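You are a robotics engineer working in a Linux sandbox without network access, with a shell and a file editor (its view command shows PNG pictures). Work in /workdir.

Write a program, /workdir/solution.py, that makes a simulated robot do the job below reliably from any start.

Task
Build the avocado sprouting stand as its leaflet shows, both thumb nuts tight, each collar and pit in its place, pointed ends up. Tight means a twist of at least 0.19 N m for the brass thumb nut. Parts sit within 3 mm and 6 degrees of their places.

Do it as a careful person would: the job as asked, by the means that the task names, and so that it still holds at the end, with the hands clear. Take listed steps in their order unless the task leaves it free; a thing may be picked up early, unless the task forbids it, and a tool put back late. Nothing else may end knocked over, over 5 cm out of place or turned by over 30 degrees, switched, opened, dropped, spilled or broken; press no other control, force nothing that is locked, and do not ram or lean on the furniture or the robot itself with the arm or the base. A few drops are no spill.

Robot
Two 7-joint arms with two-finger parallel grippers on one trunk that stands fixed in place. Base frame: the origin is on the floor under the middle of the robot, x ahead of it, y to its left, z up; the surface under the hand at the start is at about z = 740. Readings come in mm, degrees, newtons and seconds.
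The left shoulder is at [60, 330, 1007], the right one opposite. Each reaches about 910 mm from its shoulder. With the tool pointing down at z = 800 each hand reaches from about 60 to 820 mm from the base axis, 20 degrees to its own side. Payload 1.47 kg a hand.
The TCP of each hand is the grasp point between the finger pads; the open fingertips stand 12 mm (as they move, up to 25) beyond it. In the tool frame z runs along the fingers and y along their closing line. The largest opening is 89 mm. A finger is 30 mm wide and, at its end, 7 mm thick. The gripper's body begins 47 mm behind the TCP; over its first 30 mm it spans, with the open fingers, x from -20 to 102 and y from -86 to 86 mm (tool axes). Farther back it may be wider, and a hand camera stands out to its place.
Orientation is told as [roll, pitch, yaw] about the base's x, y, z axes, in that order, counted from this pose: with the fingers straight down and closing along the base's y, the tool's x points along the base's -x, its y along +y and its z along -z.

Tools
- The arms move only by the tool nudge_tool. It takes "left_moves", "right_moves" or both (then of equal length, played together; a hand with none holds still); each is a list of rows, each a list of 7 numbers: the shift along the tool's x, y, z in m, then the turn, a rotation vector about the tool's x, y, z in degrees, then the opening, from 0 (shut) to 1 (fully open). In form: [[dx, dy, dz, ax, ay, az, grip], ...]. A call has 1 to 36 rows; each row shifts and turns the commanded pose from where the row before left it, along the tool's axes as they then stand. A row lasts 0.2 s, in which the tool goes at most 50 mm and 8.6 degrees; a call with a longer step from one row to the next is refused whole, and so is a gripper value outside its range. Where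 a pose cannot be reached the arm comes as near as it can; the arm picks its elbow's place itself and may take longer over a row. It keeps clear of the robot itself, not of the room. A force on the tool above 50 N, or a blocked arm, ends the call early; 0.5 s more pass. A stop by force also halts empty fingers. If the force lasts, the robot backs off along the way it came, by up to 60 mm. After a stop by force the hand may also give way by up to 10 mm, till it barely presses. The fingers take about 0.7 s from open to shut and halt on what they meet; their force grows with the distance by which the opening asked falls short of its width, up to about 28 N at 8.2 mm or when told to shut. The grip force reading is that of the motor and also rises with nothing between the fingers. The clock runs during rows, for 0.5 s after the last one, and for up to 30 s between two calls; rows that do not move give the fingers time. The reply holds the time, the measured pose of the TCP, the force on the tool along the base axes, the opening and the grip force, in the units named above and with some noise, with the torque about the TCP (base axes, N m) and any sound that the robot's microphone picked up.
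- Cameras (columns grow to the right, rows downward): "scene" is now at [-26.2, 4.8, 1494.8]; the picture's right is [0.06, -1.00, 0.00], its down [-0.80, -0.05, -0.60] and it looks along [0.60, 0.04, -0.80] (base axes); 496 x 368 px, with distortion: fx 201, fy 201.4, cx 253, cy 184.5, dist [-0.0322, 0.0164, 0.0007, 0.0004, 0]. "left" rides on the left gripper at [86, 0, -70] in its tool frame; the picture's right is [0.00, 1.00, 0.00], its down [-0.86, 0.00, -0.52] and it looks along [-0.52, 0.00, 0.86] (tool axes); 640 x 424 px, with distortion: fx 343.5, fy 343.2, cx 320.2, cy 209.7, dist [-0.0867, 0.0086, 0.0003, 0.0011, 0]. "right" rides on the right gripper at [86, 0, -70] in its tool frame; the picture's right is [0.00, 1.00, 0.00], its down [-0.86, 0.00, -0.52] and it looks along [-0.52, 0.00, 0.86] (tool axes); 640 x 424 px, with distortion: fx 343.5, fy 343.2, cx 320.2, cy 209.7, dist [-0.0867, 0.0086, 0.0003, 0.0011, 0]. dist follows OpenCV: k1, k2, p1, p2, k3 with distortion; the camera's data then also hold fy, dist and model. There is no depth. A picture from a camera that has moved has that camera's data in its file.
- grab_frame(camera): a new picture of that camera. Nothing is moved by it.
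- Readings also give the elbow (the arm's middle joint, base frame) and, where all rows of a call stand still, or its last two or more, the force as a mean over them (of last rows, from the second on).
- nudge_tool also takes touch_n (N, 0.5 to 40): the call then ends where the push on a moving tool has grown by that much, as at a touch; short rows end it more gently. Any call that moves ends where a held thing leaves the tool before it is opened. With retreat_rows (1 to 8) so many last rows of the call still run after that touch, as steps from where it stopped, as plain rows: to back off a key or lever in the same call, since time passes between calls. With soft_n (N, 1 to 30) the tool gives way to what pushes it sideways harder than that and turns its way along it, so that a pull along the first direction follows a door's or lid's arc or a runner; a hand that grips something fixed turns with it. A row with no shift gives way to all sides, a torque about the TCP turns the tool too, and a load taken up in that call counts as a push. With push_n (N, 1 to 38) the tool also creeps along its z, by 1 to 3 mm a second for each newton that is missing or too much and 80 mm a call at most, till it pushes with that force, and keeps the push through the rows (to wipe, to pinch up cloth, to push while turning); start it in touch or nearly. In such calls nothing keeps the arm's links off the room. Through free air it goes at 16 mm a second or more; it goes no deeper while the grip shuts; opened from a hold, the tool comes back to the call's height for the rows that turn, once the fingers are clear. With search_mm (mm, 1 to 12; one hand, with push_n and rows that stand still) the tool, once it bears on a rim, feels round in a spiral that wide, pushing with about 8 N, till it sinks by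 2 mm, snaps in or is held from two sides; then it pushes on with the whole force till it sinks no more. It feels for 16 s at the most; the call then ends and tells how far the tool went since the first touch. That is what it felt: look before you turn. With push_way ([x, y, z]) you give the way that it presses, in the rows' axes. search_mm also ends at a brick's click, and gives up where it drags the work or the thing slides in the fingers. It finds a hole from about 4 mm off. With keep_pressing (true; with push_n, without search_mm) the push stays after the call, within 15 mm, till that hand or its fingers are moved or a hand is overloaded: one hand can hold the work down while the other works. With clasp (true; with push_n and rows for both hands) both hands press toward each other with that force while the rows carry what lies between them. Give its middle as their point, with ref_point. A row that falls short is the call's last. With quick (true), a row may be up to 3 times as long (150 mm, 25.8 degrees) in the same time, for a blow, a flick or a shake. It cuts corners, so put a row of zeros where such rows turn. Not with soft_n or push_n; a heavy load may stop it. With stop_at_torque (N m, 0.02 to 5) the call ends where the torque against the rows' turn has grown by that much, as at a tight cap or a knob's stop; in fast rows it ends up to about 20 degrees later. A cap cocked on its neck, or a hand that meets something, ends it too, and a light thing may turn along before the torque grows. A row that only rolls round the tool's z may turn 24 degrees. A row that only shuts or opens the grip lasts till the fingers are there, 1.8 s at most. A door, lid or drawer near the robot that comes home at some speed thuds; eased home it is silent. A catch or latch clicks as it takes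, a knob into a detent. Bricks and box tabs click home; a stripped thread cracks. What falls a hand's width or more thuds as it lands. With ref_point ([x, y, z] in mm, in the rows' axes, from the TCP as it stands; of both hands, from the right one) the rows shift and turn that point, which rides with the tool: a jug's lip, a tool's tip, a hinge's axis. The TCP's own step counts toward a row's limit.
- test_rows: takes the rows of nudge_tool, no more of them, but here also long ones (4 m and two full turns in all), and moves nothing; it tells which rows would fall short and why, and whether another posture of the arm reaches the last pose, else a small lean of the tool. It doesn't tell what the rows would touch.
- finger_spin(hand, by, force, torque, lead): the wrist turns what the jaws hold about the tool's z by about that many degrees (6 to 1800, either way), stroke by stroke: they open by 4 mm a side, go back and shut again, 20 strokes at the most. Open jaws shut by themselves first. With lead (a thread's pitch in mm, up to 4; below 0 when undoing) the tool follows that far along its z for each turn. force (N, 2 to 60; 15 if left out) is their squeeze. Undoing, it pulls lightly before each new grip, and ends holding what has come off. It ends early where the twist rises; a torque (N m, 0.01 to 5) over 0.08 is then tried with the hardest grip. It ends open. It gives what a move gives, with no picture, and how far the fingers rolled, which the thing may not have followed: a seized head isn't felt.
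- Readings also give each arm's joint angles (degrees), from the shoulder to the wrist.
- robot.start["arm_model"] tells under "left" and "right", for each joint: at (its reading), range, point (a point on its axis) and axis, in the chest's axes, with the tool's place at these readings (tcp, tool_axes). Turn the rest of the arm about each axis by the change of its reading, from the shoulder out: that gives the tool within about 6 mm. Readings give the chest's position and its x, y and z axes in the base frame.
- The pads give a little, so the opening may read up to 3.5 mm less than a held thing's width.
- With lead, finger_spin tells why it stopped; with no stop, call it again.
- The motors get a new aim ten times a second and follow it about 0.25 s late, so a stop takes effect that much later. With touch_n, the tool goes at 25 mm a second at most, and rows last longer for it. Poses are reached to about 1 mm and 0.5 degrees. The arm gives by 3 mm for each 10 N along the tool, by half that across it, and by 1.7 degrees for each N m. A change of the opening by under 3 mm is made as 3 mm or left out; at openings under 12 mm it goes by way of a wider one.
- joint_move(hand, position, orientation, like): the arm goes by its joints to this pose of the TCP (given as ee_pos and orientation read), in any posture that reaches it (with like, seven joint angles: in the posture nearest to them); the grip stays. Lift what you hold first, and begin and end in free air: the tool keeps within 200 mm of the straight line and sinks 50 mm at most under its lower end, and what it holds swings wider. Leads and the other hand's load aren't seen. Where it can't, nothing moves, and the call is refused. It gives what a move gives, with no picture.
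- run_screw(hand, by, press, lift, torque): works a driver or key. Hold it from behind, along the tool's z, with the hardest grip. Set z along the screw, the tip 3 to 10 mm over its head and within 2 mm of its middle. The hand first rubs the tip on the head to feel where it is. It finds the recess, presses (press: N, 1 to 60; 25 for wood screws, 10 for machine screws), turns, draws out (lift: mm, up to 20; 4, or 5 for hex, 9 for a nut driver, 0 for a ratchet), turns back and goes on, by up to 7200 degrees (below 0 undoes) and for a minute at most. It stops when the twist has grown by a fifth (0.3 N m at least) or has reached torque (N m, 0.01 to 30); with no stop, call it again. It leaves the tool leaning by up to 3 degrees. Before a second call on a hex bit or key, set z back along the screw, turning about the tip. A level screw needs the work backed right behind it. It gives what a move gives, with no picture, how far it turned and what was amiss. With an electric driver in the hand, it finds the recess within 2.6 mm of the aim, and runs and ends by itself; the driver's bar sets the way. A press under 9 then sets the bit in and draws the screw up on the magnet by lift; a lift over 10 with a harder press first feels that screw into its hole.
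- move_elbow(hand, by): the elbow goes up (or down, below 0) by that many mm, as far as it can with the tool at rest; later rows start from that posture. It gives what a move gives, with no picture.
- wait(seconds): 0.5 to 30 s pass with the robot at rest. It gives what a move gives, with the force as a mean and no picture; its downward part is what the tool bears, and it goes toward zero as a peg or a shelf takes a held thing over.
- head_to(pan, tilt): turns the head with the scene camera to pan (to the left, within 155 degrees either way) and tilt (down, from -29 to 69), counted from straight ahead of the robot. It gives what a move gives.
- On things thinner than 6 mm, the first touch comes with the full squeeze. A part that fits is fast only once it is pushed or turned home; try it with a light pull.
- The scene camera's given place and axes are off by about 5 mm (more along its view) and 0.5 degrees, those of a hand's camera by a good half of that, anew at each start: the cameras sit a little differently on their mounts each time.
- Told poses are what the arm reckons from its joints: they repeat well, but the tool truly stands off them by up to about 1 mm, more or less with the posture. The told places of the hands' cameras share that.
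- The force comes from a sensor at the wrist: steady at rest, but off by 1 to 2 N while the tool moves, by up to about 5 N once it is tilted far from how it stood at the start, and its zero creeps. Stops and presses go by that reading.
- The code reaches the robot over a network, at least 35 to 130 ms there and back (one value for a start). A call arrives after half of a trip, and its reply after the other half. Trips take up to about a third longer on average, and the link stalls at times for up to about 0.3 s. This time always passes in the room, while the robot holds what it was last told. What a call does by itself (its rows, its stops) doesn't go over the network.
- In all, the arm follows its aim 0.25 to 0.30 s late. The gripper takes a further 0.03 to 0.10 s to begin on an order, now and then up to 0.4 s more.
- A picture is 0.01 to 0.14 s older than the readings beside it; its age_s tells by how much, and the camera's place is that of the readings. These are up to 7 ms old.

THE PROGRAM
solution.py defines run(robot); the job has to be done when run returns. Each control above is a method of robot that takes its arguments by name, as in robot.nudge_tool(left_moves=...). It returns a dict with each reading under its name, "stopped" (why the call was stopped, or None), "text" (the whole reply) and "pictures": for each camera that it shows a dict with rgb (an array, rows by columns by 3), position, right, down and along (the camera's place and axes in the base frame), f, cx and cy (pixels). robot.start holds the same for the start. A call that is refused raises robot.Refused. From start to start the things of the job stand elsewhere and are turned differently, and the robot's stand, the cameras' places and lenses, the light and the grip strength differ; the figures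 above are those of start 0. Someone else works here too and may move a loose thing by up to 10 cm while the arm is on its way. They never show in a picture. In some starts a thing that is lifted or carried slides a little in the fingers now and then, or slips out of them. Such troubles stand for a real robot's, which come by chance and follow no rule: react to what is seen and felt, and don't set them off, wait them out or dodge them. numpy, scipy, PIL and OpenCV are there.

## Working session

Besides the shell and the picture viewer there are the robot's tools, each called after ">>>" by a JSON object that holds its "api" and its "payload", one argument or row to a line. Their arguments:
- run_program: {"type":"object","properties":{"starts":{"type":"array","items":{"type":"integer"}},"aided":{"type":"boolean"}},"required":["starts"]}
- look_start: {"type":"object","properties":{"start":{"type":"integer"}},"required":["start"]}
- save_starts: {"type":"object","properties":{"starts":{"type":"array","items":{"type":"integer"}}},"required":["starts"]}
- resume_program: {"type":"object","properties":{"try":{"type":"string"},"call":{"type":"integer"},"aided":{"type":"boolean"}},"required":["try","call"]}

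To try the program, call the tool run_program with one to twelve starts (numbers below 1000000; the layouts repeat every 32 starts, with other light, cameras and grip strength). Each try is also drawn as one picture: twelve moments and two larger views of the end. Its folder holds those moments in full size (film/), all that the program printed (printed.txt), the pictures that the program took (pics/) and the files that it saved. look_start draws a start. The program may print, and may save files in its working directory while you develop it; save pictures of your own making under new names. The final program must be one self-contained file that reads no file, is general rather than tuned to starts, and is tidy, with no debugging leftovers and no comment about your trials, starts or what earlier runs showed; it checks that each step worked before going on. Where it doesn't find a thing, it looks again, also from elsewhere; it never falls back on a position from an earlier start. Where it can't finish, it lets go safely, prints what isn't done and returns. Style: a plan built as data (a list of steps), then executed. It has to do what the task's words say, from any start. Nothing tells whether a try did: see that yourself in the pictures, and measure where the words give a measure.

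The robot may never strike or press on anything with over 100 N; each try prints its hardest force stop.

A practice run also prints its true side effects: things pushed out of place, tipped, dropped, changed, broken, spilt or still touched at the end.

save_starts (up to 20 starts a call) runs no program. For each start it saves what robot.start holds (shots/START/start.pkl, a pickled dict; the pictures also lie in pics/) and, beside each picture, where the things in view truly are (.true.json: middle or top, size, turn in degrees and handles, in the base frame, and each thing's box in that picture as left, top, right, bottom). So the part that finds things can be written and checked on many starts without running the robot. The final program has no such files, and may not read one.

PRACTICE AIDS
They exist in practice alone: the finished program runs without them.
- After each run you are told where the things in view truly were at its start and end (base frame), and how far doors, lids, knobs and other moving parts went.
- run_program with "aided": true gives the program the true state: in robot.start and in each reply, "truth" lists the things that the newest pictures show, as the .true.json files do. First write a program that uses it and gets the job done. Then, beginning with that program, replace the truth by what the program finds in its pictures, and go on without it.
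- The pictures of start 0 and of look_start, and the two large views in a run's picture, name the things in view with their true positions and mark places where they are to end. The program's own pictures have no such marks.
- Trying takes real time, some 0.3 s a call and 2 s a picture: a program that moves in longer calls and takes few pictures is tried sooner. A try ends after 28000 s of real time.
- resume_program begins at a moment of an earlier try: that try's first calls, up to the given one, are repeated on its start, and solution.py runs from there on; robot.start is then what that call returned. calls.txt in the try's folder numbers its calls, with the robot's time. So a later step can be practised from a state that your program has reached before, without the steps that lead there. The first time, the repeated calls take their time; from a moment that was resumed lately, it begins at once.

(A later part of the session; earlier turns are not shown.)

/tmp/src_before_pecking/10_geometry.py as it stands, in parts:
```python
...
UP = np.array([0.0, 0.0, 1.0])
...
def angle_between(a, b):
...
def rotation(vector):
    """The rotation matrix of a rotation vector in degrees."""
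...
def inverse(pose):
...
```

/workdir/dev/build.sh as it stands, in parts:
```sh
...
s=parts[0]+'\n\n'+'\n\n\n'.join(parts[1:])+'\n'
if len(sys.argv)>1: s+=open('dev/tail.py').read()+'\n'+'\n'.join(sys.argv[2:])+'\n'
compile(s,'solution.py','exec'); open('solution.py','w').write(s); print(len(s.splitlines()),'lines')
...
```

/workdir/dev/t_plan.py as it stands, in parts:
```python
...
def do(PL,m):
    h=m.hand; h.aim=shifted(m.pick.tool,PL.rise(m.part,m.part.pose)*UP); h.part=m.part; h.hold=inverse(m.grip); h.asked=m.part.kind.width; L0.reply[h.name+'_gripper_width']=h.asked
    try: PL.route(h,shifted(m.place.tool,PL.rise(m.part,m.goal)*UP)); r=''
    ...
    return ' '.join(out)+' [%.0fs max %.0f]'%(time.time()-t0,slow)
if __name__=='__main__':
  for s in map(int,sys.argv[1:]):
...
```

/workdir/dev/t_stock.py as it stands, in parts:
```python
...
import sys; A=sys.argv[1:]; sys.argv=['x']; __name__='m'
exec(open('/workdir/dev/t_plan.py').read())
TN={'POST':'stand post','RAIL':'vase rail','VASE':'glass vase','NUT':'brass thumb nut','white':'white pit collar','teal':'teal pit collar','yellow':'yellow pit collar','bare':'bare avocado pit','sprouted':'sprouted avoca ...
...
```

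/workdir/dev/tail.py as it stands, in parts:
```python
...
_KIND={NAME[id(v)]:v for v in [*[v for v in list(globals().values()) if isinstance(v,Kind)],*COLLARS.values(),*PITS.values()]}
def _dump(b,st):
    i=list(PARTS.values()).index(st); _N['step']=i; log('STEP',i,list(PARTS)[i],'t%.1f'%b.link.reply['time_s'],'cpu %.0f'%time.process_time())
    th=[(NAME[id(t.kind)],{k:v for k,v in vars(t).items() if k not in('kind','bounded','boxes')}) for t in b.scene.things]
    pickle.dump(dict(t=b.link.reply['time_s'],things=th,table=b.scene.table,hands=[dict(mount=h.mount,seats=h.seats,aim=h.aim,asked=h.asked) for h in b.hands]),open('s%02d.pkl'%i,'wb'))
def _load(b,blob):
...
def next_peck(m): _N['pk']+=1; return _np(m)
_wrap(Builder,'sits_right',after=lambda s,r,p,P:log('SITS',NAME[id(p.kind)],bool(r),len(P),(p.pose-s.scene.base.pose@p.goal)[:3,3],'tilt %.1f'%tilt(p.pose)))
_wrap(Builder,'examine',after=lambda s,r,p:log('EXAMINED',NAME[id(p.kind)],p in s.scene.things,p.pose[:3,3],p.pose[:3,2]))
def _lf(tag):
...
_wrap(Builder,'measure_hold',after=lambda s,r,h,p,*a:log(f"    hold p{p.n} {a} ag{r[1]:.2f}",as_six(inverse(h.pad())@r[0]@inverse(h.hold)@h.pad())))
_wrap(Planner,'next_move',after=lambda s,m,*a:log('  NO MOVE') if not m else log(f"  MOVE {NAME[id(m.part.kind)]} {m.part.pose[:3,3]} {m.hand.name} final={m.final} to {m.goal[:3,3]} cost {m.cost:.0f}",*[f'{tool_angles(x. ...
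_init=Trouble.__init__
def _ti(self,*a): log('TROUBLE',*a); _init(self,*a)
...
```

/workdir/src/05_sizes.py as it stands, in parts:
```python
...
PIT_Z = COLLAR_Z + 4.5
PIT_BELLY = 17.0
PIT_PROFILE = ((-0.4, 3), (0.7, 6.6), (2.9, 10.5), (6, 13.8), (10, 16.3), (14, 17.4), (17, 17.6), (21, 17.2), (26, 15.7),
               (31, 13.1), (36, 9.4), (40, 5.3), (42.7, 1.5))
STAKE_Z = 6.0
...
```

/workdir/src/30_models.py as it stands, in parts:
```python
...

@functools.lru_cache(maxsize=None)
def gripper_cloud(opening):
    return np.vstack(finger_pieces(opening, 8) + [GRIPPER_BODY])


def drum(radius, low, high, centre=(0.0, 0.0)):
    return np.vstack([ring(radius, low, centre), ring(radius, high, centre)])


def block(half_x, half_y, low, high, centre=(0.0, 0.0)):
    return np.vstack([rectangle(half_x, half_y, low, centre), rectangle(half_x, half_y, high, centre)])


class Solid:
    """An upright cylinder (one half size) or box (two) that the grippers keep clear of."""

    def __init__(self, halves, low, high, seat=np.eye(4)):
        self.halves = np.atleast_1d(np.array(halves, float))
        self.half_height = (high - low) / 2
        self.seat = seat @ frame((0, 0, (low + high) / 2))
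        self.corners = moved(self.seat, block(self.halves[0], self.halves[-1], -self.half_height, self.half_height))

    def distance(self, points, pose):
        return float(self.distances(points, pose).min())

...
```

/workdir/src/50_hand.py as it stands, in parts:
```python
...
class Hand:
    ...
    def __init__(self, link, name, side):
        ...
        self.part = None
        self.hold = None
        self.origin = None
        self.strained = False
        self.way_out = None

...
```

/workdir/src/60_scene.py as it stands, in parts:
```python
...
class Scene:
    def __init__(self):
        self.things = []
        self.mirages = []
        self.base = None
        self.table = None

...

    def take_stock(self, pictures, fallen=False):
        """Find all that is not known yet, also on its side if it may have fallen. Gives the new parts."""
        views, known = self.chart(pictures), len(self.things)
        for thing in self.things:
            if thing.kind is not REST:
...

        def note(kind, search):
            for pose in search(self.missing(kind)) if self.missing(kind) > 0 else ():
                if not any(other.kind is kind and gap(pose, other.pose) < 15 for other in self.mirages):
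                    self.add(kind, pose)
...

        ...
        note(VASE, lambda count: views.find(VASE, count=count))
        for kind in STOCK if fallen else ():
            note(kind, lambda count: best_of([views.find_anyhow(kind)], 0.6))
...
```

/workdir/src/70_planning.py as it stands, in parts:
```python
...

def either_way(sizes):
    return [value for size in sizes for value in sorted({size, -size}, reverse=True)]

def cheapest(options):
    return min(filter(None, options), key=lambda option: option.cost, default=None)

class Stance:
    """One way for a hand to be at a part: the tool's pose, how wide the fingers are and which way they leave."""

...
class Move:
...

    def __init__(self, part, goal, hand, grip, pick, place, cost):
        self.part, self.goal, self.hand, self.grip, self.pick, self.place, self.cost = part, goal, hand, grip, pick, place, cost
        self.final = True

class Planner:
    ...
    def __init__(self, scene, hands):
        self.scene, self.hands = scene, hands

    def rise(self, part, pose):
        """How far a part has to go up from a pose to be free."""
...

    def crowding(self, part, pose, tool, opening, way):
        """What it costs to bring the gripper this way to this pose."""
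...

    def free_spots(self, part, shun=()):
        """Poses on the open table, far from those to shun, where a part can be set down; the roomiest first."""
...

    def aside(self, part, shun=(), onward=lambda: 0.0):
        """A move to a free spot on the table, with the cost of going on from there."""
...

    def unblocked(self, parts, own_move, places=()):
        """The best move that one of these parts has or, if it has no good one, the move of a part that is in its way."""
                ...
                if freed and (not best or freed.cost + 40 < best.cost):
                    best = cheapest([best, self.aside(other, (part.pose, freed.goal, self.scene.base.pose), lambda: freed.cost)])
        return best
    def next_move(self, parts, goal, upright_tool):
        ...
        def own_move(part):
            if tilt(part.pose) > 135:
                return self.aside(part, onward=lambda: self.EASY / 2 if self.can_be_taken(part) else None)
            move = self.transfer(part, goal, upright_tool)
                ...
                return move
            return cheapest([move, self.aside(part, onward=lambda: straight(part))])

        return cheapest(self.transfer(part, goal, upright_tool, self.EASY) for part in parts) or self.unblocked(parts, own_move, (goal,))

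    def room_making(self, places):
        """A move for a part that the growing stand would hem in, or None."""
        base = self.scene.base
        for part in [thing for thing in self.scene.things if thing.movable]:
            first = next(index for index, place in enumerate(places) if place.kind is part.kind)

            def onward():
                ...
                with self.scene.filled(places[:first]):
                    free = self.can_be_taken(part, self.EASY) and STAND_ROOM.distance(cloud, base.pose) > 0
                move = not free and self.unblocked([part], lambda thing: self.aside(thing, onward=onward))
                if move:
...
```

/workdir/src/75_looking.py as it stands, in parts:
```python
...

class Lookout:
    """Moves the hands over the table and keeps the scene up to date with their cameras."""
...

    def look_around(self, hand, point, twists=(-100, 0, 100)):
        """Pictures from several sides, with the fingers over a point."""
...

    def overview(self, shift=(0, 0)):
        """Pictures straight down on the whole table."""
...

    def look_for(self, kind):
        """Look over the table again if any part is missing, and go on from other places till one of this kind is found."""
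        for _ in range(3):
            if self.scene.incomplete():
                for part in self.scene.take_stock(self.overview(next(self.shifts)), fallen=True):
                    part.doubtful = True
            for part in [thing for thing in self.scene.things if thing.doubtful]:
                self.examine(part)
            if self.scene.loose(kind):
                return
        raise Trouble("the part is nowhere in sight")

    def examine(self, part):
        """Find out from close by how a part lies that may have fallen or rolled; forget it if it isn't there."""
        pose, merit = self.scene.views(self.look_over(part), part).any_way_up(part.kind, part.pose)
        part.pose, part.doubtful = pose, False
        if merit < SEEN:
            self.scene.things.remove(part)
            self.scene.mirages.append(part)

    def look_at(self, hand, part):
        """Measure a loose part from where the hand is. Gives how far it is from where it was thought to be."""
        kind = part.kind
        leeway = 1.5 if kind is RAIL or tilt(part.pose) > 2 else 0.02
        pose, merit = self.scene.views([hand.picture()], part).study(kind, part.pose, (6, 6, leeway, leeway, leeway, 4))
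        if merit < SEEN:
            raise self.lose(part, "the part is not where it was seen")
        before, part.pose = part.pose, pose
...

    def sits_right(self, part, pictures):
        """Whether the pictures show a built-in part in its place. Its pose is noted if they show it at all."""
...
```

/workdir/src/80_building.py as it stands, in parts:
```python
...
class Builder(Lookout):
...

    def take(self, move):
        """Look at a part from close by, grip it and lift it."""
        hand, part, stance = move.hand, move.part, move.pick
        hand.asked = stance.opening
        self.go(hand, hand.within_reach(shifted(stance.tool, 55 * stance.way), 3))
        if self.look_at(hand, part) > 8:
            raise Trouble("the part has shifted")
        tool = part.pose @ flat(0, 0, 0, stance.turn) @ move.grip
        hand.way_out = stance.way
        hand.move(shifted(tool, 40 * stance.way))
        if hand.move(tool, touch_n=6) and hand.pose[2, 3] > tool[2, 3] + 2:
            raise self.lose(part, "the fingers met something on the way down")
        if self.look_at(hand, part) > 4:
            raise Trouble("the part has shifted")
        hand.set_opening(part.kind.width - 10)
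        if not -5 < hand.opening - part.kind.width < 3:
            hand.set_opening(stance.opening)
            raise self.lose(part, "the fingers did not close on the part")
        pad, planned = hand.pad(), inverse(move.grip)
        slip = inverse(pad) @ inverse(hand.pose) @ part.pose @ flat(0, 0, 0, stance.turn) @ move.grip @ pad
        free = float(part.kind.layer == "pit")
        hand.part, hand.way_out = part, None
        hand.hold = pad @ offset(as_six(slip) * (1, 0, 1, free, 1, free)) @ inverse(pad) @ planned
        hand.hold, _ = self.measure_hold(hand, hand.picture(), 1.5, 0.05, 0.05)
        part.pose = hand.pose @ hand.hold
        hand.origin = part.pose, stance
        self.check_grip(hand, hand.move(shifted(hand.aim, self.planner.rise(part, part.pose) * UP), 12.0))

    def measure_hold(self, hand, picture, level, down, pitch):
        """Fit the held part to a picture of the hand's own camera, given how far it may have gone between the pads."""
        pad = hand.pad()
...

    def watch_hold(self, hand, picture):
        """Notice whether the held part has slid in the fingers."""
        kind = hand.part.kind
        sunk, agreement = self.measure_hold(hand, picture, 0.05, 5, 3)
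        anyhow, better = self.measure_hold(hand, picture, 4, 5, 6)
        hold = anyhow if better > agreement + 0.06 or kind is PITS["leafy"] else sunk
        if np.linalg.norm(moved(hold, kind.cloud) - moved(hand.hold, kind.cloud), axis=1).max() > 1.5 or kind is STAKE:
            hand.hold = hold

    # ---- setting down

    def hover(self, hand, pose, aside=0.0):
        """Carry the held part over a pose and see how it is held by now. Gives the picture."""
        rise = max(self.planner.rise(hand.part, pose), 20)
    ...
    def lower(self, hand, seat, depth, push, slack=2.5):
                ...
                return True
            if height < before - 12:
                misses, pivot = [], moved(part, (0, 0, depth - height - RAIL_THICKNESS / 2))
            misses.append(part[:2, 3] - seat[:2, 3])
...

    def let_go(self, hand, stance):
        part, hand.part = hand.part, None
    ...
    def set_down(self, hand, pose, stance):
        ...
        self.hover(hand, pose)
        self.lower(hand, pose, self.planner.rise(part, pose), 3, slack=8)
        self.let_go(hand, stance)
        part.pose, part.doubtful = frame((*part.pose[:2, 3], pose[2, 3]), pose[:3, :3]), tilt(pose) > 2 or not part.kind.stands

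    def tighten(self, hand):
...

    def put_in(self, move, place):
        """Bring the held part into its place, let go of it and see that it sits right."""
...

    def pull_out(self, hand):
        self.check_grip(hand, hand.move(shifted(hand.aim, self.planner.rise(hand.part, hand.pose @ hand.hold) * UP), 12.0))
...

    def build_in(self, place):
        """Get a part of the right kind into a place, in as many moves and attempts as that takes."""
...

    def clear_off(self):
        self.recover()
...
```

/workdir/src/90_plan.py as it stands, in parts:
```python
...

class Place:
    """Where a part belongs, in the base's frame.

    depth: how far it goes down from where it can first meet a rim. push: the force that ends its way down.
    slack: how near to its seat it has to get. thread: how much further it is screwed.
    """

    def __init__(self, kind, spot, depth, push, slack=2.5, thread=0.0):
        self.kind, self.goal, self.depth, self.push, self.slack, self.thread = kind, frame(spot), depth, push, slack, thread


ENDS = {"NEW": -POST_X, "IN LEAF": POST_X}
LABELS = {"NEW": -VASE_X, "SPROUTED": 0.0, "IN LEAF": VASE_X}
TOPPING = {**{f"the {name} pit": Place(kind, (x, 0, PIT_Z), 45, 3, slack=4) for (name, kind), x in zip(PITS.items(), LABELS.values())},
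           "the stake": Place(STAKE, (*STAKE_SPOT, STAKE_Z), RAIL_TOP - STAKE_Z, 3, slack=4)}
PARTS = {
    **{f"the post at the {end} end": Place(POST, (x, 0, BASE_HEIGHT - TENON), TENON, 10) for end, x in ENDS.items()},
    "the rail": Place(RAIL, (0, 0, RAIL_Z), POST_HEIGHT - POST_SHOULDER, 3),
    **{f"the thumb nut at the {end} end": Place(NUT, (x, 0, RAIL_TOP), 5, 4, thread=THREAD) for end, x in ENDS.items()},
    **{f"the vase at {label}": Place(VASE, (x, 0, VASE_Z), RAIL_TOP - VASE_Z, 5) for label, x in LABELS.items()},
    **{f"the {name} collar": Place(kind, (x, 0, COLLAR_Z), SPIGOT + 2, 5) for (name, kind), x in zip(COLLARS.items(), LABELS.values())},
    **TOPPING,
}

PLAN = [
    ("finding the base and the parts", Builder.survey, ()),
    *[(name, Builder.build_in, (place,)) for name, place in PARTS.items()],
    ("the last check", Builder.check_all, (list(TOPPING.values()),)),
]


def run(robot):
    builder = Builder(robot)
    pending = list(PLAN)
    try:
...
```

```bash
cd /workdir && python - <<'E'
s=open('src/70_planning.py').read()
a=s.index('def either_way'); b=s.index('def cheapest')
s=s[:a]+'''def end_pinch(kind, aside):
    """A grip on a pit's two ends, with the fingertips just short of its root and shoot."""
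    turn = rotation((90, 0, 0)) @ tool_turn(0, 90)
    return frame((0, 0, PIT_LENGTH / 2) - turn @ (aside, 0, finger_reach(PIT_LENGTH) + 1.7), turn)


'''+s[a:]
s=s.replace('''class Stance:
''','''class Grip:
    """A way to hold a part: the tool's pose in the part's frame, the turns about its axis to try, and its width there."""

    def __init__(self, tool, turns, width, cost=0.0):
        self.tool, self.turns, self.width, self.cost = tool, turns, width, cost


class Stance:
''')
a=s.index('    def crowding'); b=s.index('    def free_spots')
s=s[:a]+'''    def crowding(self, part, pose, tool, width, opening, way):
        """What it costs to bring the gripper this way to this pose and to close it there."""
        points = moved(tool, gripper_cloud(round(opening))) + np.array([0, 12, 30, 60])[:, None, None] * way
        room = [3 * (points[0, :, 2].min() - TABLE - 1)]
        if room[0] > 0.5:
            room += [distance - 2 * (thing.goal is None and distance < 12)
                     for thing, distance in self.scene.distances(points.reshape(-1, 3), part, 12.0).items()]
        if part.kind is PITS["leafy"]:
            room.append(part.kind.solids[-1].distance(points.reshape(-1, 3), pose))
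        if part.kind.height > 60:
            room.append(part.kind.solids[-1 - (part.kind is PITS["leafy"])].distance(
                points[:, -len(GRIPPER_BODY):].reshape(-1, 3), pose) + 4)
        if min(room) < 0.5 or self.scene.clearance(moved(tool, gripper_cloud(round(width))), part) < -0.6:
            return math.inf
        return sum((12 - distance) ** 2 / 10 + 20 / distance - 20 / 12 for distance in room if distance < 12)

    def reachable(self, hand, pose, grip, rise):
        """The turns in which a hand can hold a part at this pose and lift it, each as (effort, turn, tool), the easiest first."""
        options = []
        for turn in grip.turns:
            tool = pose @ flat(0, 0, 0, turn) @ grip.tool
            slant = angle_between(tool[:3, 2], -UP)
            if slant < (82 if tool[2, 3] > TABLE + 150 else 72):
                spare, twist = hand.spare_reach(shifted(tool, rise * UP)), abs(hand.twist(tool))
                if spare > 4 and twist < (150 if slant < 25 else 110):
                    options.append(((slant / 12) ** 2 + (twist / 60) ** 2 + 60 / spare, turn, tool))
        return sorted(options, key=lambda option: option[0])

    def stance(self, hand, part, pose, grip, rise, limit):
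        """The best stance of a hand at a part in this pose that costs less than limit, or None."""
        question = hand, part, pose.tobytes(), grip, tuple(self.scene.things)
        tried, best = self.answers.get(question, (0.0, None))
        if not best and limit > tried:
            bound = limit
            for effort, turn, tool in self.reachable(hand, pose, grip, rise):
                for room, narrowness in ((22, 0), (12, 3)):
                    for way in (UP, -tool[:3, 2])[:1 + (tool[2, 2] > -0.99)]:
                        if effort + narrowness < bound - 0.5:
                            cost = effort + narrowness + self.crowding(part, pose, tool, grip.width, grip.width + room, way)
                            if cost < bound:
                                best, bound = Stance(cost, turn, tool, grip.width + room, way), cost
            self.answers[question] = limit, best
        return best if best and best.cost < limit else None

    def transfer(self, part, goal, upright_tool=False, limit=HOPELESS):
        """The best way to take a part from where it is to a goal with one hand, or None."""
        if self.in_the_way(part, part.pose) or self.in_the_way(part, goal):
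            return None
        rises = self.rise(part, part.pose), self.rise(part, goal)
        best = None
        for grip in grips(part.kind, round(tilt(part.pose) / 90)):
            usable = grip.tool[2, 2] < (-0.999 if upright_tool else -0.1 if tilt(goal) < 45 else 2)
            for hand in self.hands if usable else ():
                pick = self.stance(hand, part, part.pose, grip, rises[0], limit - grip.cost)
                place = pick and self.stance(hand, part, goal, grip, rises[1], limit - grip.cost - pick.cost)
                if place:
                    best = Move(part, goal, hand, grip, pick, place)
                    limit = best.cost
        return best

    def can_be_taken(self, part, limit=HOPELESS):
        rise = self.rise(part, part.pose)
        return not self.in_the_way(part, part.pose) and any(
            self.stance(hand, part, part.pose, grip, rise, limit - grip.cost)
            for grip in grips(part.kind, round(tilt(part.pose) / 90)) for hand in self.hands)

'''+s[b:]
s=s.replace('''class Stance:
''','''@functools.lru_cache(maxsize=None)
def grips(kind, posture):
    """The grips on a part that stands (posture 0), lies (1) or is upside down (2)."""
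    if kind is RAIL:
        return [Grip(flat(0, 0, 0, turn) @ grip_on(kind, pitch, along), (0,), kind.width, abs(along) / 4)
                for along in (0, 20, -20, 39, -39) for pitch in (0, 15, -15) for turn in (0, 180)]
    turns = range(0, 360, 90 if kind.sides else 10 if posture == 1 else 15)
    pitches = (60, 50, 70, 40, 80) if posture else (0, 10, 20, 30, 40)
    if kind.layer == "pit":
        pitches = (*pitches, 100, 110, 120, 130, 140) if posture else (40, 50, 60, 70) if kind is PITS["leafy"] else pitches
        across = [Grip(pinch_on(kind, pitch, -np.sign(pitch * (90 - abs(pitch))) * (15 - inset), inset), turns, kind.width, cost)
                  for inset, cost in ((2.7, 0), (1.2, 20), (-0.3, 50)) for pitch in either_way(pitches)]
        return across + [Grip(end_pinch(kind, aside) @ flat(0, 0, 0, turn), turns, PIT_LENGTH, 40 + abs(aside))
                         for aside in either_way((0, 6, 11)) for turn in (0, 180) if posture]
    if posture and kind.height < 30:
        return [Grip(pinch_on(kind, pitch, aside, 3.0), turns, kind.width, abs(aside)) for aside in either_way((0, 4, 8, 11))
                for pitch in either_way((55, 60, 35, 30) if posture == 1 else (150, 145, 125, 120))]
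    if kind is STAKE:
        pitches = (80, 70, 90) if posture else range(0, 71, 10)
    return [Grip(grip_on(kind, pitch, lying=posture > 0), turns, kind.width) for pitch in either_way(pitches)]


class Stance:
''')
s=s.replace('''    def __init__(self, part, goal, hand, grip, pick, place, cost):
        self.part, self.goal, self.hand, self.grip, self.pick, self.place, self.cost = part, goal, hand, grip, pick, place, cost
''','''    def __init__(self, part, goal, hand, grip, pick, place):
        self.part, self.goal, self.hand, self.grip, self.pick, self.place = part, goal, hand, grip, pick, place
        self.cost = grip.cost + pick.cost + place.cost
''')
s=s.replace('''        self.scene, self.hands = scene, hands
''','''        self.scene, self.hands = scene, hands
        self.answers = {}
''')
a=s.index('    def aside'); b=s.index('    def unblocked')
s=s[:a]+'''    def aside(self, part, onward, shun=(), limit=3 * HOPELESS):
        """A move to a free spot on the table, with the cost of going on from there."""
        start, found = part.pose, []
        for spot in self.free_spots(part, shun)[:120] if self.can_be_taken(part, min(limit - 40, self.HOPELESS)) else ():
            part.pose = spot
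            rest = onward()
            part.pose = start
            move = rest is not None and self.transfer(part, spot, limit=min(limit - rest - 20, self.HOPELESS))
            if move:
                move.final, move.cost = False, move.cost + rest + 20
                found.append(move)
                if move.cost < self.EASY or len(found) > 5:
                    break
        return cheapest(found)

'''+s[b:]
s=s.replace("self.aside(other, (part.pose, freed.goal, self.scene.base.pose), lambda: freed.cost)","self.aside(other, lambda: freed.cost, (part.pose, freed.goal, self.scene.base.pose))")
s=s.replace("self.aside(part, onward=lambda: self.EASY / 2","self.aside(part, lambda: self.EASY / 2")
s=s.replace("""            return cheapest([move, self.aside(part, onward=lambda: straight(part))])

""","""            return self.aside(part, lambda: straight(part), limit=move.cost if move else math.inf) or move

        self.answers.clear()
""")
s=s.replace("self.aside(thing, onward=onward)","self.aside(thing, onward)").replace("limit=3 * HOPELESS","limit=math.inf")
s=s.replace("""        base = self.scene.base
        for part in [thing for thing in self.scene.things if thing.movable]:
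""","""        base = self.scene.base
        self.answers.clear()
        for part in [thing for thing in self.scene.things if thing.movable]:
""")
s=s.replace("""                    free = self.can_be_taken(part, self.EASY) and""","""                    free = self.can_be_taken(part, self.EASY / 2) and""")
open('src/70_planning.py','w').write(s)
s=open('src/05_sizes.py').read()
s=s.replace("PIT_BELLY = 17.0\n","PIT_BELLY = 17.0\nPIT_LENGTH = 42.0\n")
open('src/05_sizes.py','w').write(s)
s=open('dev/t_plan.py').read()
s=s.replace("h.hold=inverse(m.grip); h.asked=m.part.kind.width","h.hold=inverse(m.grip.tool); h.asked=m.grip.width")
s=s.replace("""c{m.cost:.0f}\"""","""c{m.cost:.0f}{'E' if m.grip.width!=m.part.kind.width else ''}\"""")
a=s.index("if __name__")
s=s[:a]+'''def real_scene(s):
    for f in sorted(glob.glob('/workdir/runs/01[4-9]*/s00.pkl')+glob.glob('/workdir/runs/0[2-9]*/s00.pkl')):
        if int(f.split('start')[-1].split('/')[0])%32==s:
            d=pickle.load(open(f,'rb')); S=Scene(); S.table=d['table']
            for n,v in d['things']:
                t=S.add(KIND[n],v['pose'])
                if n=='BASE': S.base=t
            return S
if __name__=='__main__':
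  for s in map(int,sys.argv[1:]):
        S=real_scene(s); print(s,'R' if S else 'T',plan(S or truth_scene(s,0)),flush=True)
'''
open('dev/t_plan.py','w').write(s)
E
(timeout 560 python dev/t_plan.py 4 8 10 14 22 0 6 2 12 16 18 20 24 26 28 30 > /tmp/p0.txt 2>&1 &) ; timeout 560 python dev/t_plan.py 3 7 9 13 15 21 23 1 5 11 17 19 25 27 29 31 > /tmp/p1.txt 2>&1; sleep 25; cat /tmp/p0.txt /tmp/p1.txt | sort -n | cut -c1-200
```

```text
0 R leaf:r-24/70c66 [4s max 1]
1 T leaf>T:l10/10c84 leaf:l-30/60c58 [9s max 5]
2 T ROOM yell>T:r30/30c61 leaf:r-30/60c58 [5s max 1]
3 R ROOM leaf>T:l0/0c125E leaf:r-30/60c57 STAK:l60/60c61 [12s max 1]
4 R FAIL leafy [10s max 2]
5 T leaf>T:r10/10c81 leaf:r-30/60c58 [10s max 6]
6 R leaf>T:r19/20c96 leaf:r-30/60c57 [11s max 6]
7 R noteal leaf>T:r10/20c131E leaf:l-30/60c60 [10s max 7]
8 R leaf>T:r20/-0c173E leaf:r-30/60c58 [21s max 17]
9 T ROOM leaf>T:r8/0c128E leaf:r-30/60c58 [13s max 1]
10 T FAIL leafy [4s max 1]
11 T leaf:r20/-70c68 [4s max 1]
12 T leaf:r-30/60c61 STAK:r60/60c76 [15s max 12]
13 R ROOM leaf>T:r10/0c132E leaf:r-30/60c58 [12s max 1]
14 R ROOM leaf>T:r20/20c128E leaf:l-30/60c58 [13s max 1]
15 R ROOM leaf>T:r10/0c148E leaf:r-30/60c57 [33s max 1]
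16 T leaf:r20/-70c95 [49s max 46]
17 T leaf>T:r-10/-10c100 leaf:r30/-60c59 [11s max 7]
18 T leaf:r-20/70c75 [55s max 52]
19 R leaf>T:r-14/-10c102 leaf:r-30/60c58 [10s max 5]
20 T ROOM NUT>T:l20/20c32 leaf>T:r-10/-10c88 leaf:r-30/60c58 [13s max 9]
21 R noNUT FAIL white leaf>T:r10/-0c126E leaf:r-30/60c58 [9s max 6]
22 R nowhite leaf>T:r20/-0c150E leaf:r-30/60c58 [10s max 6]
23 T FAIL yellow leaf>T:r10/10c81 leaf:r-30/60c58 STAK:l60/60c70 [23s max 12]
24 T ROOM teal>T:r20/20c29 leaf:r-30/60c63 [5s max 1]
25 T leaf>T:r10/10c81 leaf:r-30/60c58 [10s max 6]
26 T leaf:r-30/60c58 [4s max 1]
27 T whit>T:r10/10c53 leaf>T:r-10/-10c28 leaf:r-30/60c58 STAK:l70/70c86 [17s max 12]
29 R leaf>T:r13/10c142 leaf:l-30/60c58 [17s max 13]
31 T spro:l40/40c89 leaf>T:r10/10c135 leaf:l-30/60c58 [43s max 34]
```

```bash
cd /workdir && python - <<'E'
s=open('src/75_looking.py').read()
a=s.index('    def look_around'); b=s.index('    def overview')
s=s[:a]+'''    def look_around(self, hand, point, twists, pitch=0.0):
        """Pictures from several sides, with the fingers over a point."""
        ahead = heading(point - hand.shoulder) + 180
        twists = sorted(twists, reverse=hand.twist(hand.aim) > 0)
        return [self.look_from(hand, frame(point, tool_turn(ahead + twist, pitch))) for twist in twists]

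    def nearer_hand(self, point):
        """The hand that is nearer to a point; one that is out of its parking place counts as a little nearer."""
        return min(self.hands, key=lambda hand: np.linalg.norm(point - hand.shoulder) - 40 * (gap(hand.aim, hand.parking) > 20))

    def look_over(self, part):
        """Pictures of a part from above and from several sides."""
        cloud = moved(part.pose, part.kind.cloud)
        point = np.r_[cloud[:, :2].mean(0), cloud[:, 2].max() + 60]
        return self.look_around(self.nearer_hand(point), point, (-100, 0, 100))

    def look_aslant(self, pit):
        """Pictures of a seated pit from its sides, which show how it leans."""
        point = moved(pit.pose, (0, 0, PIT_BELLY)) + 50 * UP
        return self.look_around(self.nearer_hand(point), point, SIDE_VIEWS, -20)

'''+s[b:]
a=s.index('    def look_for'); b=s.index('    def look_at')
s=s[:a]+'''    def look_for(self, kind):
        """Look over the table again if any part is missing, and go on from other places till one of this kind is found."""
        mirages = []
        for part in [thing for thing in self.scene.things if thing.doubtful]:
            self.examine(part)
        for _ in range(4):
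            if self.scene.incomplete():
                found = self.scene.take_stock(self.overview(next(self.shifts)), mirages)
                mirages += [part for part in found if not self.examine(part)]
            if self.scene.loose(kind):
                return
        raise Trouble("the part is nowhere in sight")

    def examine(self, part):
        """Find out from close by how a part lies that may have fallen or rolled; forget it if it isn't there."""
        views = self.scene.views(self.look_over(part), part)
        for other in self.scene.things:
            if other is not part and other.kind.layer in (part.kind.layer, "paper"):
                views.hide(other.kind.shape(other.pose))
        pose, merit = views.find_anyhow(part.kind, part.pose)
        if merit < SEEN:
            self.scene.things.remove(part)
        else:
            part.pose, part.doubtful = pose, False
        return merit >= SEEN

'''+s[b:]
a=s.index('    def sits_right')
s=s[:a]+'''    def measure_collar(self, pit_place, pictures):
        """The seat that a pit's collar offers, as the pictures show it."""
        collar = min((thing for thing in self.scene.things if thing.kind in COLLARS.values()),
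                     key=lambda thing: gap(thing.pose, self.scene.base.pose @ pit_place))
        upright = flat(*collar.pose[:2, 3], TABLE + COLLAR_Z)
        pose, agreement = self.scene.views(pictures, collar).measure(collar.kind, upright, (1.5, 1.5, 0.02, 0.02, 0.02, 1))
        if agreement > 0.4:
            collar.pose = pose
        return frame((*collar.pose[:2, 3], TABLE + PIT_Z), self.scene.base.pose[:3, :3])

    def sits_right(self, part, pictures, lean):
        """Whether the pictures show a built-in part in its place. Its pose is noted if they show it at all."""
        views, middle = self.scene.views(pictures, part), (0, 0, part.kind.middle)
        goal = self.measure_collar(part.goal, pictures) if part.kind.layer == "pit" else self.scene.base.pose @ part.goal
        supposed = frame(goal[:3, 3], swing(part.pose[:3, 2], UP) @ part.pose[:3, :3])
        if part.kind.layer == "pit":
            pose, merit = views.study(part.kind, supposed, (1, 1, 1, 8, 8, 8))
        else:
            pose, merit = views.as_supposed(part.kind, supposed)
        part.pose = pose if merit >= SEEN else part.pose
        return merit >= SEEN and np.linalg.norm(moved(pose, middle) - moved(goal, middle)) < 3 and tilt(pose) < lean

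    def confirm(self, part, lean, hand=None):
        """Make sure that a part sits in its place, at first from where a hand is; if it doesn't, it counts as loose again."""
        pit = part.kind.layer == "pit"
        for pictures in (lambda: [hand.picture()], lambda: self.look_aslant(part) if pit else self.look_over(part))[pit:]:
            pictures = pictures()
            self.measure_stand(pictures)
            if self.sits_right(part, pictures, lean):
                return
        part.goal, part.doubtful = None, not pit or gap(part.pose, self.scene.base.pose @ part.goal) > 3 or tilt(part.pose) < lean
        raise Trouble("the part does not sit right")
'''
s=s.replace('''class Lookout:''','''SIDE_VIEWS = (-110, 110)


class Lookout:''').replace("looking\n\n\nSIDE","looking\n\nSIDE")
open('src/75_looking.py','w').write(s)

s=open('src/60_scene.py').read()
s=s.replace("        self.mirages = []\n","")
s=s.replace('''    def take_stock(self, pictures, fallen=False):
        """Find all that is not known yet, also on its side if it may have fallen. Gives the new parts."""
        views, known = self.chart(pictures), len(self.things)
''','''    def take_stock(self, pictures, mirages=None):
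        """Find all that is not known yet. Gives the new parts.

        A later search, which is told what has proved false, also looks for parts that have fallen over.
        """
        views, known = self.chart(pictures), len(self.things)
''')
s=s.replace("for other in self.mirages):","for other in mirages or ()):").replace("for kind in STOCK if fallen else ():","for kind in () if mirages is None else STOCK:")
open('src/60_scene.py','w').write(s)

s=open('src/80_building.py').read()
a=s.index('    def take('); b=s.index('    def measure_hold')
s=s[:a]+'''    def take(self, move):
        """Look at a part from close by and grip it."""
        hand, part, stance, grip = move.hand, move.part, move.pick, move.grip
        hand.asked = stance.opening
        self.go(hand, hand.within_reach(shifted(stance.tool, 55 * stance.way), 3))
        if self.look_at(hand, part) > 8:
            raise Trouble("the part has shifted")
        tool = part.pose @ flat(0, 0, 0, stance.turn) @ grip.tool
        hand.way_out = stance.way
        hand.move(shifted(tool, 40 * stance.way))
        if hand.move(tool, touch_n=6) and hand.pose[2, 3] > tool[2, 3] + 2:
            raise self.lose(part, "the fingers met something on the way down")
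        if self.look_at(hand, part) > 4:
            raise Trouble("the part has shifted")
        hand.set_opening(grip.width - 10)
        if not -5 < hand.opening - grip.width < 3:
            hand.set_opening(stance.opening)
            raise self.lose(part, "the fingers did not close on the part")
        pad = hand.pad()
        slip = inverse(pad) @ inverse(hand.pose) @ part.pose @ flat(0, 0, 0, stance.turn) @ grip.tool @ pad
        free = float(part.kind.layer == "pit")
        hand.part, hand.way_out = part, None
        hand.hold = pad @ offset(as_six(slip) * (1, 0, 1, free, 1, free)) @ inverse(pad) @ inverse(grip.tool)
        picture = hand.picture()
        hand.hold, _ = self.measure_hold(hand, picture, 1.5, 0.05, 0.05)
        hand.first_sight = self.measure_hold(hand, picture, 0.05, 5, 3)[0]
        part.pose = hand.pose @ hand.hold
        hand.origin = part.pose, stance

'''+s[b:]
a=s.index('    def watch_hold'); b=s.index('    # ---- setting down')
s=s[:a]+'''    def watch_hold(self, hand, picture):
        """Notice whether the held part has slid in the fingers, by how its picture has changed since it was gripped."""
        cloud = hand.part.kind.cloud
        sunk, agreement = self.measure_hold(hand, picture, 0.05, 5, 3)
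        anyhow, better = self.measure_hold(hand, picture, 4, 5, 6)
        if better > agreement + 0.2:
            hand.hold = hand.first_sight = anyhow
        elif hand.part.kind is STAKE:
            hand.hold = sunk
        elif np.linalg.norm(moved(sunk, cloud) - moved(hand.first_sight, cloud), axis=1).mean() > 1.2:
            hand.hold, hand.first_sight = sunk @ inverse(hand.first_sight) @ hand.hold, sunk

'''+s[b:]
s=s.replace("""            if height < before - 12:
""","""            if height < before - 12 and hand.part.kind in (VASE, STAKE):
""")
s=s.replace('''    def let_go(self''','''    def poise(self, hand, seat):
        """Bring the held pit just over its seat, so exactly that it will not roll as it drops in. Gives whether it got there."""
        tool = shifted(seat, PIT_DROP * UP) @ inverse(hand.hold)
        hand.move(shifted(tool, (hand.aim[2, 3] - tool[2, 3]) * UP))
        touched = hand.move(shifted(tool, 5 * UP), 4.0, touch_n=4)
        self.check_grip(hand, touched)
        for attempt in range(0 if touched else 12):
            self.check_grip(hand, hand.play([shifted(tool, 5 * UP), shifted(tool, 2 * UP), tool]))
            if gap(hand.pose @ hand.hold @ frame((0, 0, PIT_BELLY)), seat) < 0.22 + 0.035 * attempt:
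                return True
        return False

    def let_go(self''')
s=s.replace('''        self.lower(hand, pose, self.planner.rise(part, pose), 3, slack=8)
        self.let_go(hand, stance)
        part.pose, part.doubtful = frame((*part.pose[:2, 3], pose[2, 3]), pose[:3, :3]), tilt(pose) > 2 or not part.kind.stands
''','''        depth = self.planner.rise(part, pose) + TURNING_ROOM
        self.lower(hand, shifted(pose, -TURNING_ROOM * UP), depth, 3, slack=TURNING_ROOM + 8)
        self.let_go(hand, stance)
        part.pose = frame((*part.pose[:2, 3], pose[2, 3]), pose[:3, :3])
        part.doubtful = max(tilt(pose), tilt(hand.origin[0])) > 2 or not part.kind.stands
''')
a=s.index('    def put_in'); b=s.index('    def pull_out')
s=s[:a]+'''    def bring_in(self, move, place):
        """Bring the held part into its place."""
        hand = move.hand

        def seat():
            return self.scene.base.pose @ place.goal @ flat(0, 0, place.thread, move.place.turn)

        for _ in range(3):
            self.pull_out(hand)
            picture = self.hover(hand, seat(), 75.0 * (place.kind is RAIL))
            if not self.measure_stand([picture]):
                self.scene.base.doubtful = True
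                raise Trouble("the stand is not where it was")
            if place.kind.layer == "pit":
                if self.poise(hand, self.measure_collar(place.goal, [picture]) @ flat(0, 0, 0, move.place.turn)):
                    return
            elif self.lower(hand, seat(), place.depth, place.push, place.slack):
                return
        raise Trouble("the part does not go into its place")

    def put_in(self, move, place):
        """Put the gripped part in its place, let go of it and see that it sits right. A nut may be on its stud already."""
        hand, part = move.hand, move.part
        if np.linalg.norm((part.pose - self.scene.base.pose @ place.goal)[:3, 3]) > place.thread - 1:
            self.bring_in(move, place)
        if place.thread:
            self.tighten(hand)
        else:
            self.let_go(hand, move.place)
        part.goal = place.goal
        self.confirm(part, place.lean, hand)

    def put_aside(self, move):
        self.pull_out(move.hand)
        self.set_down(move.hand, move.goal @ flat(0, 0, 0, move.place.turn), move.place)

'''+s[b:]
a=s.index('    def build_in'); b=s.index('    def clear_off')
s=s[:a]+'''    def persist(self, attempt):
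        """Repeat an attempt till it tells that the step is done; after each trouble the hands are freed first."""
        troubles = []
        for _ in range(20):
            try:
                if self.scene.base.doubtful:
                    self.find_stand()
                    self.scene.base.doubtful = False
                if attempt():
                    return
            except Trouble as trouble:
                troubles.append(str(trouble))
                self.recover()
                if len(troubles) > 9 or troubles.count(troubles[-1]) > 5:
                    break
        raise Trouble(troubles[-1] if troubles else "the part is never free to be put in")

    def make_room(self, places):
        """Put aside the parts that the growing stand would hem in."""

        def attempt():
            self.look_for(places[0].kind)
            move = self.planner.room_making(places)
            if move:
                self.take(move)
                self.put_aside(move)
            return not move

        self.persist(attempt)

    def build_in(self, place):
        """Get a part of the right kind into a place, in as many moves as that takes."""

        def attempt():
            self.look_for(place.kind)
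            parts = self.scene.loose(place.kind)
            move = self.planner.next_move(parts, self.scene.base.pose @ place.goal, place.kind is NUT)
            if not move:
                for part in parts:
                    part.doubtful = True
                raise Trouble("no hand can get at the part")
            self.take(move)
            if move.final:
                self.put_in(move, place)
            else:
                self.put_aside(move)
            return move.final

        self.persist(attempt)

    def check_all(self, places):
        """Look at these places once more and put back in what has come out of its place."""
        for place in places:
            try:
                self.confirm(next(thing for thing in self.scene.things if thing.goal is place.goal), 6.0)
            except Trouble:
                self.build_in(place)

'''+s[b:]
open('src/80_building.py','w').write(s)

s=open('src/50_hand.py').read()
s=s.replace("        self.hold = None\n","        self.hold = None\n        self.first_sight = None\n")
open('src/50_hand.py','w').write(s)

s=open('src/90_plan.py').read()
a=s.index('class Place'); b=s.index('def run')
s=s[:a]+'''class Place:
    """Where a part belongs, in the base's frame.

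    depth: how far it goes down from where it can first meet a rim. push: the force that ends its way down.
    slack: how near to its seat it has to get. thread: how much further it is screwed. lean: how aslant it may look there.
    """

    def __init__(self, kind, spot, depth=0.0, push=0.0, slack=2.5, thread=0.0, lean=5.5):
        self.kind, self.goal, self.depth, self.push = kind, frame(spot), depth, push
        self.slack, self.thread, self.lean = slack, thread, lean


ENDS = {"NEW": -POST_X, "IN LEAF": POST_X}
LABELS = {"NEW": -VASE_X, "SPROUTED": 0.0, "IN LEAF": VASE_X}
PIT_PLACES = {f"the {name} pit": Place(kind, (x, 0, PIT_Z), lean=4.3) for (name, kind), x in zip(PITS.items(), LABELS.values())}
PARTS = {
    **{f"the post at the {end} end": Place(POST, (x, 0, BASE_HEIGHT - TENON), TENON, 10) for end, x in ENDS.items()},
    "the rail": Place(RAIL, (0, 0, RAIL_Z), POST_HEIGHT - POST_SHOULDER, 3),
    **{f"the thumb nut at the {end} end": Place(NUT, (x, 0, RAIL_TOP), 5, 4, thread=THREAD, lean=12) for end, x in ENDS.items()},
    **{f"the vase at {label}": Place(VASE, (x, 0, VASE_Z), RAIL_TOP - VASE_Z, 5) for label, x in LABELS.items()},
    **{f"the {name} collar": Place(kind, (x, 0, COLLAR_Z), SPIGOT + 2, 5) for (name, kind), x in zip(COLLARS.items(), LABELS.values())},
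    **PIT_PLACES,
    "the stake": Place(STAKE, (*STAKE_SPOT, STAKE_Z), RAIL_TOP - STAKE_Z, 3, slack=4),
}

PLAN = [
    ("finding the base and the parts", Builder.survey, ()),
    ("making room around the base", Builder.make_room, (list(PARTS.values()),)),
    *[(name, Builder.build_in, (place,)) for name, place in PARTS.items()],
    ("the last check", Builder.check_all, (list(PIT_PLACES.values()),)),
]


'''+s[b:]
open('src/90_plan.py','w').write(s)

s=open('dev/tail.py').read()
s=s.replace("after=lambda s,r,p,P:log('SITS'","after=lambda s,r,p,P,l:log('SITS'").replace("'tilt %.1f'%tilt(p.pose)))","'tilt %.1f'%tilt(p.pose),np.degrees(p.pose[:2,2]),_tt(p)))")
s=s.replace("_wrap(Builder,'sits_right'","""def _tt(p):
    th=_N.get('truth'); th=th['things'] if isinstance(th,dict) else th or []
    c=moved(p.pose,(0,0,p.kind.middle)); key={'STAKE':'stake','NUT':'nut','VASE':'glass','POST':'post','RAIL':'vase rail'}.get(NAME[id(p.kind)],NAME[id(p.kind)])
    t=sorted([t for t in th if key in t['name']],key=lambda t:np.linalg.norm(c-t['centre']))
    return 'TRUE t%s %s'%(t[0]['tilt'],t[0]['centre']) if t else ''
_wrap(Builder,'poise',after=lambda s,r,h,t:log('POISE',r,(h.pose@h.hold@frame((0,0,17))-t@frame((0,0,17)))[:3,3].round(2).tolist(),'lean',np.degrees((h.pose@h.hold)[:2,2]),'seat',t[:3,3],'nominal',(t-s.scene.base.pose@list(PARTS.values())[_N['step']].goal)[:2,3]))
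_wrap(Builder,'sits_right'""")
s=s.replace("p.pose[:3,3],p.pose[:3,2]))","p.pose[:3,3],p.pose[:3,2],_tt(p)))")
s=s.replace("""_wrap(Planner,'next_move',after=lambda s,m,*a:log('  NO MOVE') if not m else log(""","""_lm=(lambda s,m,*a:log('  NO MOVE') if not m else log(""")
s=s.replace("_init=Trouble.__init__","_wrap(Planner,'next_move',after=_lm); _wrap(Planner,'room_making',after=_lm)\n_wrap(Builder,'make_room',before=lambda b,pl:_dump(b,pl[0],'r'))\n_init=Trouble.__init__")
s=s.replace("def _dump(b,st):","def _dump(b,st,tag='s'):").replace("open('s%02d.pkl'%i,'wb')","open(tag+'%02d.pkl'%i,'wb')")
s=s.replace("cost {m.cost:.0f}\"","cost {m.cost:.0f} w{m.grip.width}\"")
open('dev/tail.py','w').write(s)
open('dev/resume.py','w').write('''# resume.py RUN step|r [laststep] [extra py] -> builds solution.py, prints try/call
import sys,glob,pickle,base64,subprocess,os
run=glob.glob(f'/workdir/runs/{sys.argv[1]}*')[0]; r=sys.argv[2]=='r'; i=-1 if r else int(sys.argv[2]); j=int(sys.argv[3]) if len(sys.argv)>3 else 99
f=f'{run}/s{i:02d}.pkl' if not r else [x for x in (f'{run}/r00.pkl',f'{run}/s00.pkl') if os.path.exists(x)][0]
raw=open(f,'rb').read(); t=pickle.loads(raw)['t']
rows=[l.split() for l in open(run+'/calls.txt') if l[0].isdigit()]
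n=[int(r[0]) for r in rows if abs(float(r[1])-t)<0.051 and r[3] not in('grab_frame','test_rows')]
x=f"Builder.survey=lambda b:_load(b,{base64.b64encode(raw)!r})\\nPLAN[1:]=PLAN[{i+2}:{j+3}]\\n"+"\\n".join(open(a[1:]).read() if a[0]=='@' else a for a in sys.argv[4:])
subprocess.run(['/workdir/dev/build.sh','dev',x]); print('try',os.path.basename(run),'call',n)
''')
E
cat > dev/x_end.py <<'E'
def _x(b):
    _N['step']=13
    for k in range(5):
        part=b.scene.loose(PITS['leafy'])[0]
        allg=grips(part.kind,1); keep=list(allg); allg[:]=[g for g in keep if g.width>40]
        b.planner.answers.clear(); m=b.planner.aside(part,lambda:0.0,(part.pose,)); allg[:]=keep; _lm(None,m)
        try:
            b.take(m); m.hand.picture(); log('TRUTH',_tt(part)); b.pull_out(m.hand); m.hand.picture(); log('TRUTH',_tt(part))
            b.set_down(m.hand,m.goal@flat(0,0,0,m.place.turn),m.place)
        except Trouble: b.recover()
        b.look_for(part.kind)
PLAN[1:]=[('x',_x,())]
E
cat /tmp/p0.txt | tail -2; python dev/resume.py 015_start46 r 99 @dev/x_end.py
```

```text
28 T leaf:r20/-70c96 [56s max 53]
30 T ROOM leaf>T:r-10/-10c82 FAIL NUT whit>T:r20/20c38 bare:r40/40c49 spro:r30/30c79 leaf:l-30/60c57 FAIL STAKE [65s max 32]
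2162 lines
try 015_start46 call [38]
```

>>> {"api": "resume_program", "payload": {
  "try": "015_start46",
  "call": 38,
  "aided": true
}}

```text
start 46: the program ran to its end; ended at 396 s after 173 calls; force stops 0; side effects: none; picture: runs/016_start46/film.png
truly, at the start (base frame, mm): sprouting stand base middle [634.0, -69.0, 751.0], turned -86.0 degrees; stand post middle [534.0, 189.0, 791.0], turned -77.0 degrees; stand post middle [547.0, 135.0, 791.0], turned -77.0 degrees; vase rail middle [440.0, -116.0, 755.0], turned -87.0 degrees; glass vase middle [733.0, -185.0, 790.0], turned 174.0 degrees; white pit collar middle [661.0, -420.0, 749.0], turned -103.0 degrees; bare avocado pit middle [745.0, -338.0, 809.0], turned -86.0 degrees; glass vase middle [375.0, 147.0, 790.0], turned -105.0 degrees; teal pit collar middle [424.0, -361.0, 749.0], turned 156.0 degrees; sprouted avocado pit middle [749.0, -398.0, 807.0], turned -86.0 degrees; glass vase middle [657.0, 328.0, 790.0], turned 60.0 degrees; yellow pit collar middle [569.0, -349.0, 749.0], turned 105.0 degrees; leafy avocado pit middle [696.0, -290.0, 757.0], turned -7.0 degrees; bamboo stake middle [751.0, -433.0, 852.0], turned -86.0 degrees; brass thumb nut middle [764.0, -89.0, 748.0], turned 52.0 degrees; brass thumb nut middle [687.0, 128.0, 748.0], turned -7.0 degrees
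truly, at the end (base frame, mm): sprouting stand base middle [634.0, -69.0, 751.0], turned -86.0 degrees; stand post middle [534.0, 189.0, 791.0], turned -77.0 degrees; stand post middle [547.0, 135.0, 791.0], turned -77.0 degrees; vase rail middle [440.0, -116.0, 755.0], turned -87.0 degrees; glass vase middle [733.0, -185.0, 790.0], turned 174.0 degrees; white pit collar middle [661.0, -420.0, 749.0], turned -103.0 degrees; bare avocado pit middle [757.0, -339.0, 809.0], turned -95.0 degrees; glass vase middle [375.0, 147.0, 790.0], turned -105.0 degrees; teal pit collar middle [424.0, -361.0, 749.0], turned 156.0 degrees; sprouted avocado pit middle [753.0, -399.0, 807.0], turned -95.0 degrees; glass vase middle [657.0, 328.0, 790.0], turned 60.0 degrees; yellow pit collar middle [569.0, -349.0, 749.0], turned 105.0 degrees; leafy avocado pit middle [717.0, -298.0, 755.0], turned -4.0 degrees; bamboo stake middle [750.0, -435.0, 852.0], turned -95.0 degrees; brass thumb nut middle [764.0, -89.0, 748.0], turned 52.0 degrees; brass thumb nut middle [687.0, 128.0, 748.0], turned -7.0 degrees
The stand is built.
```

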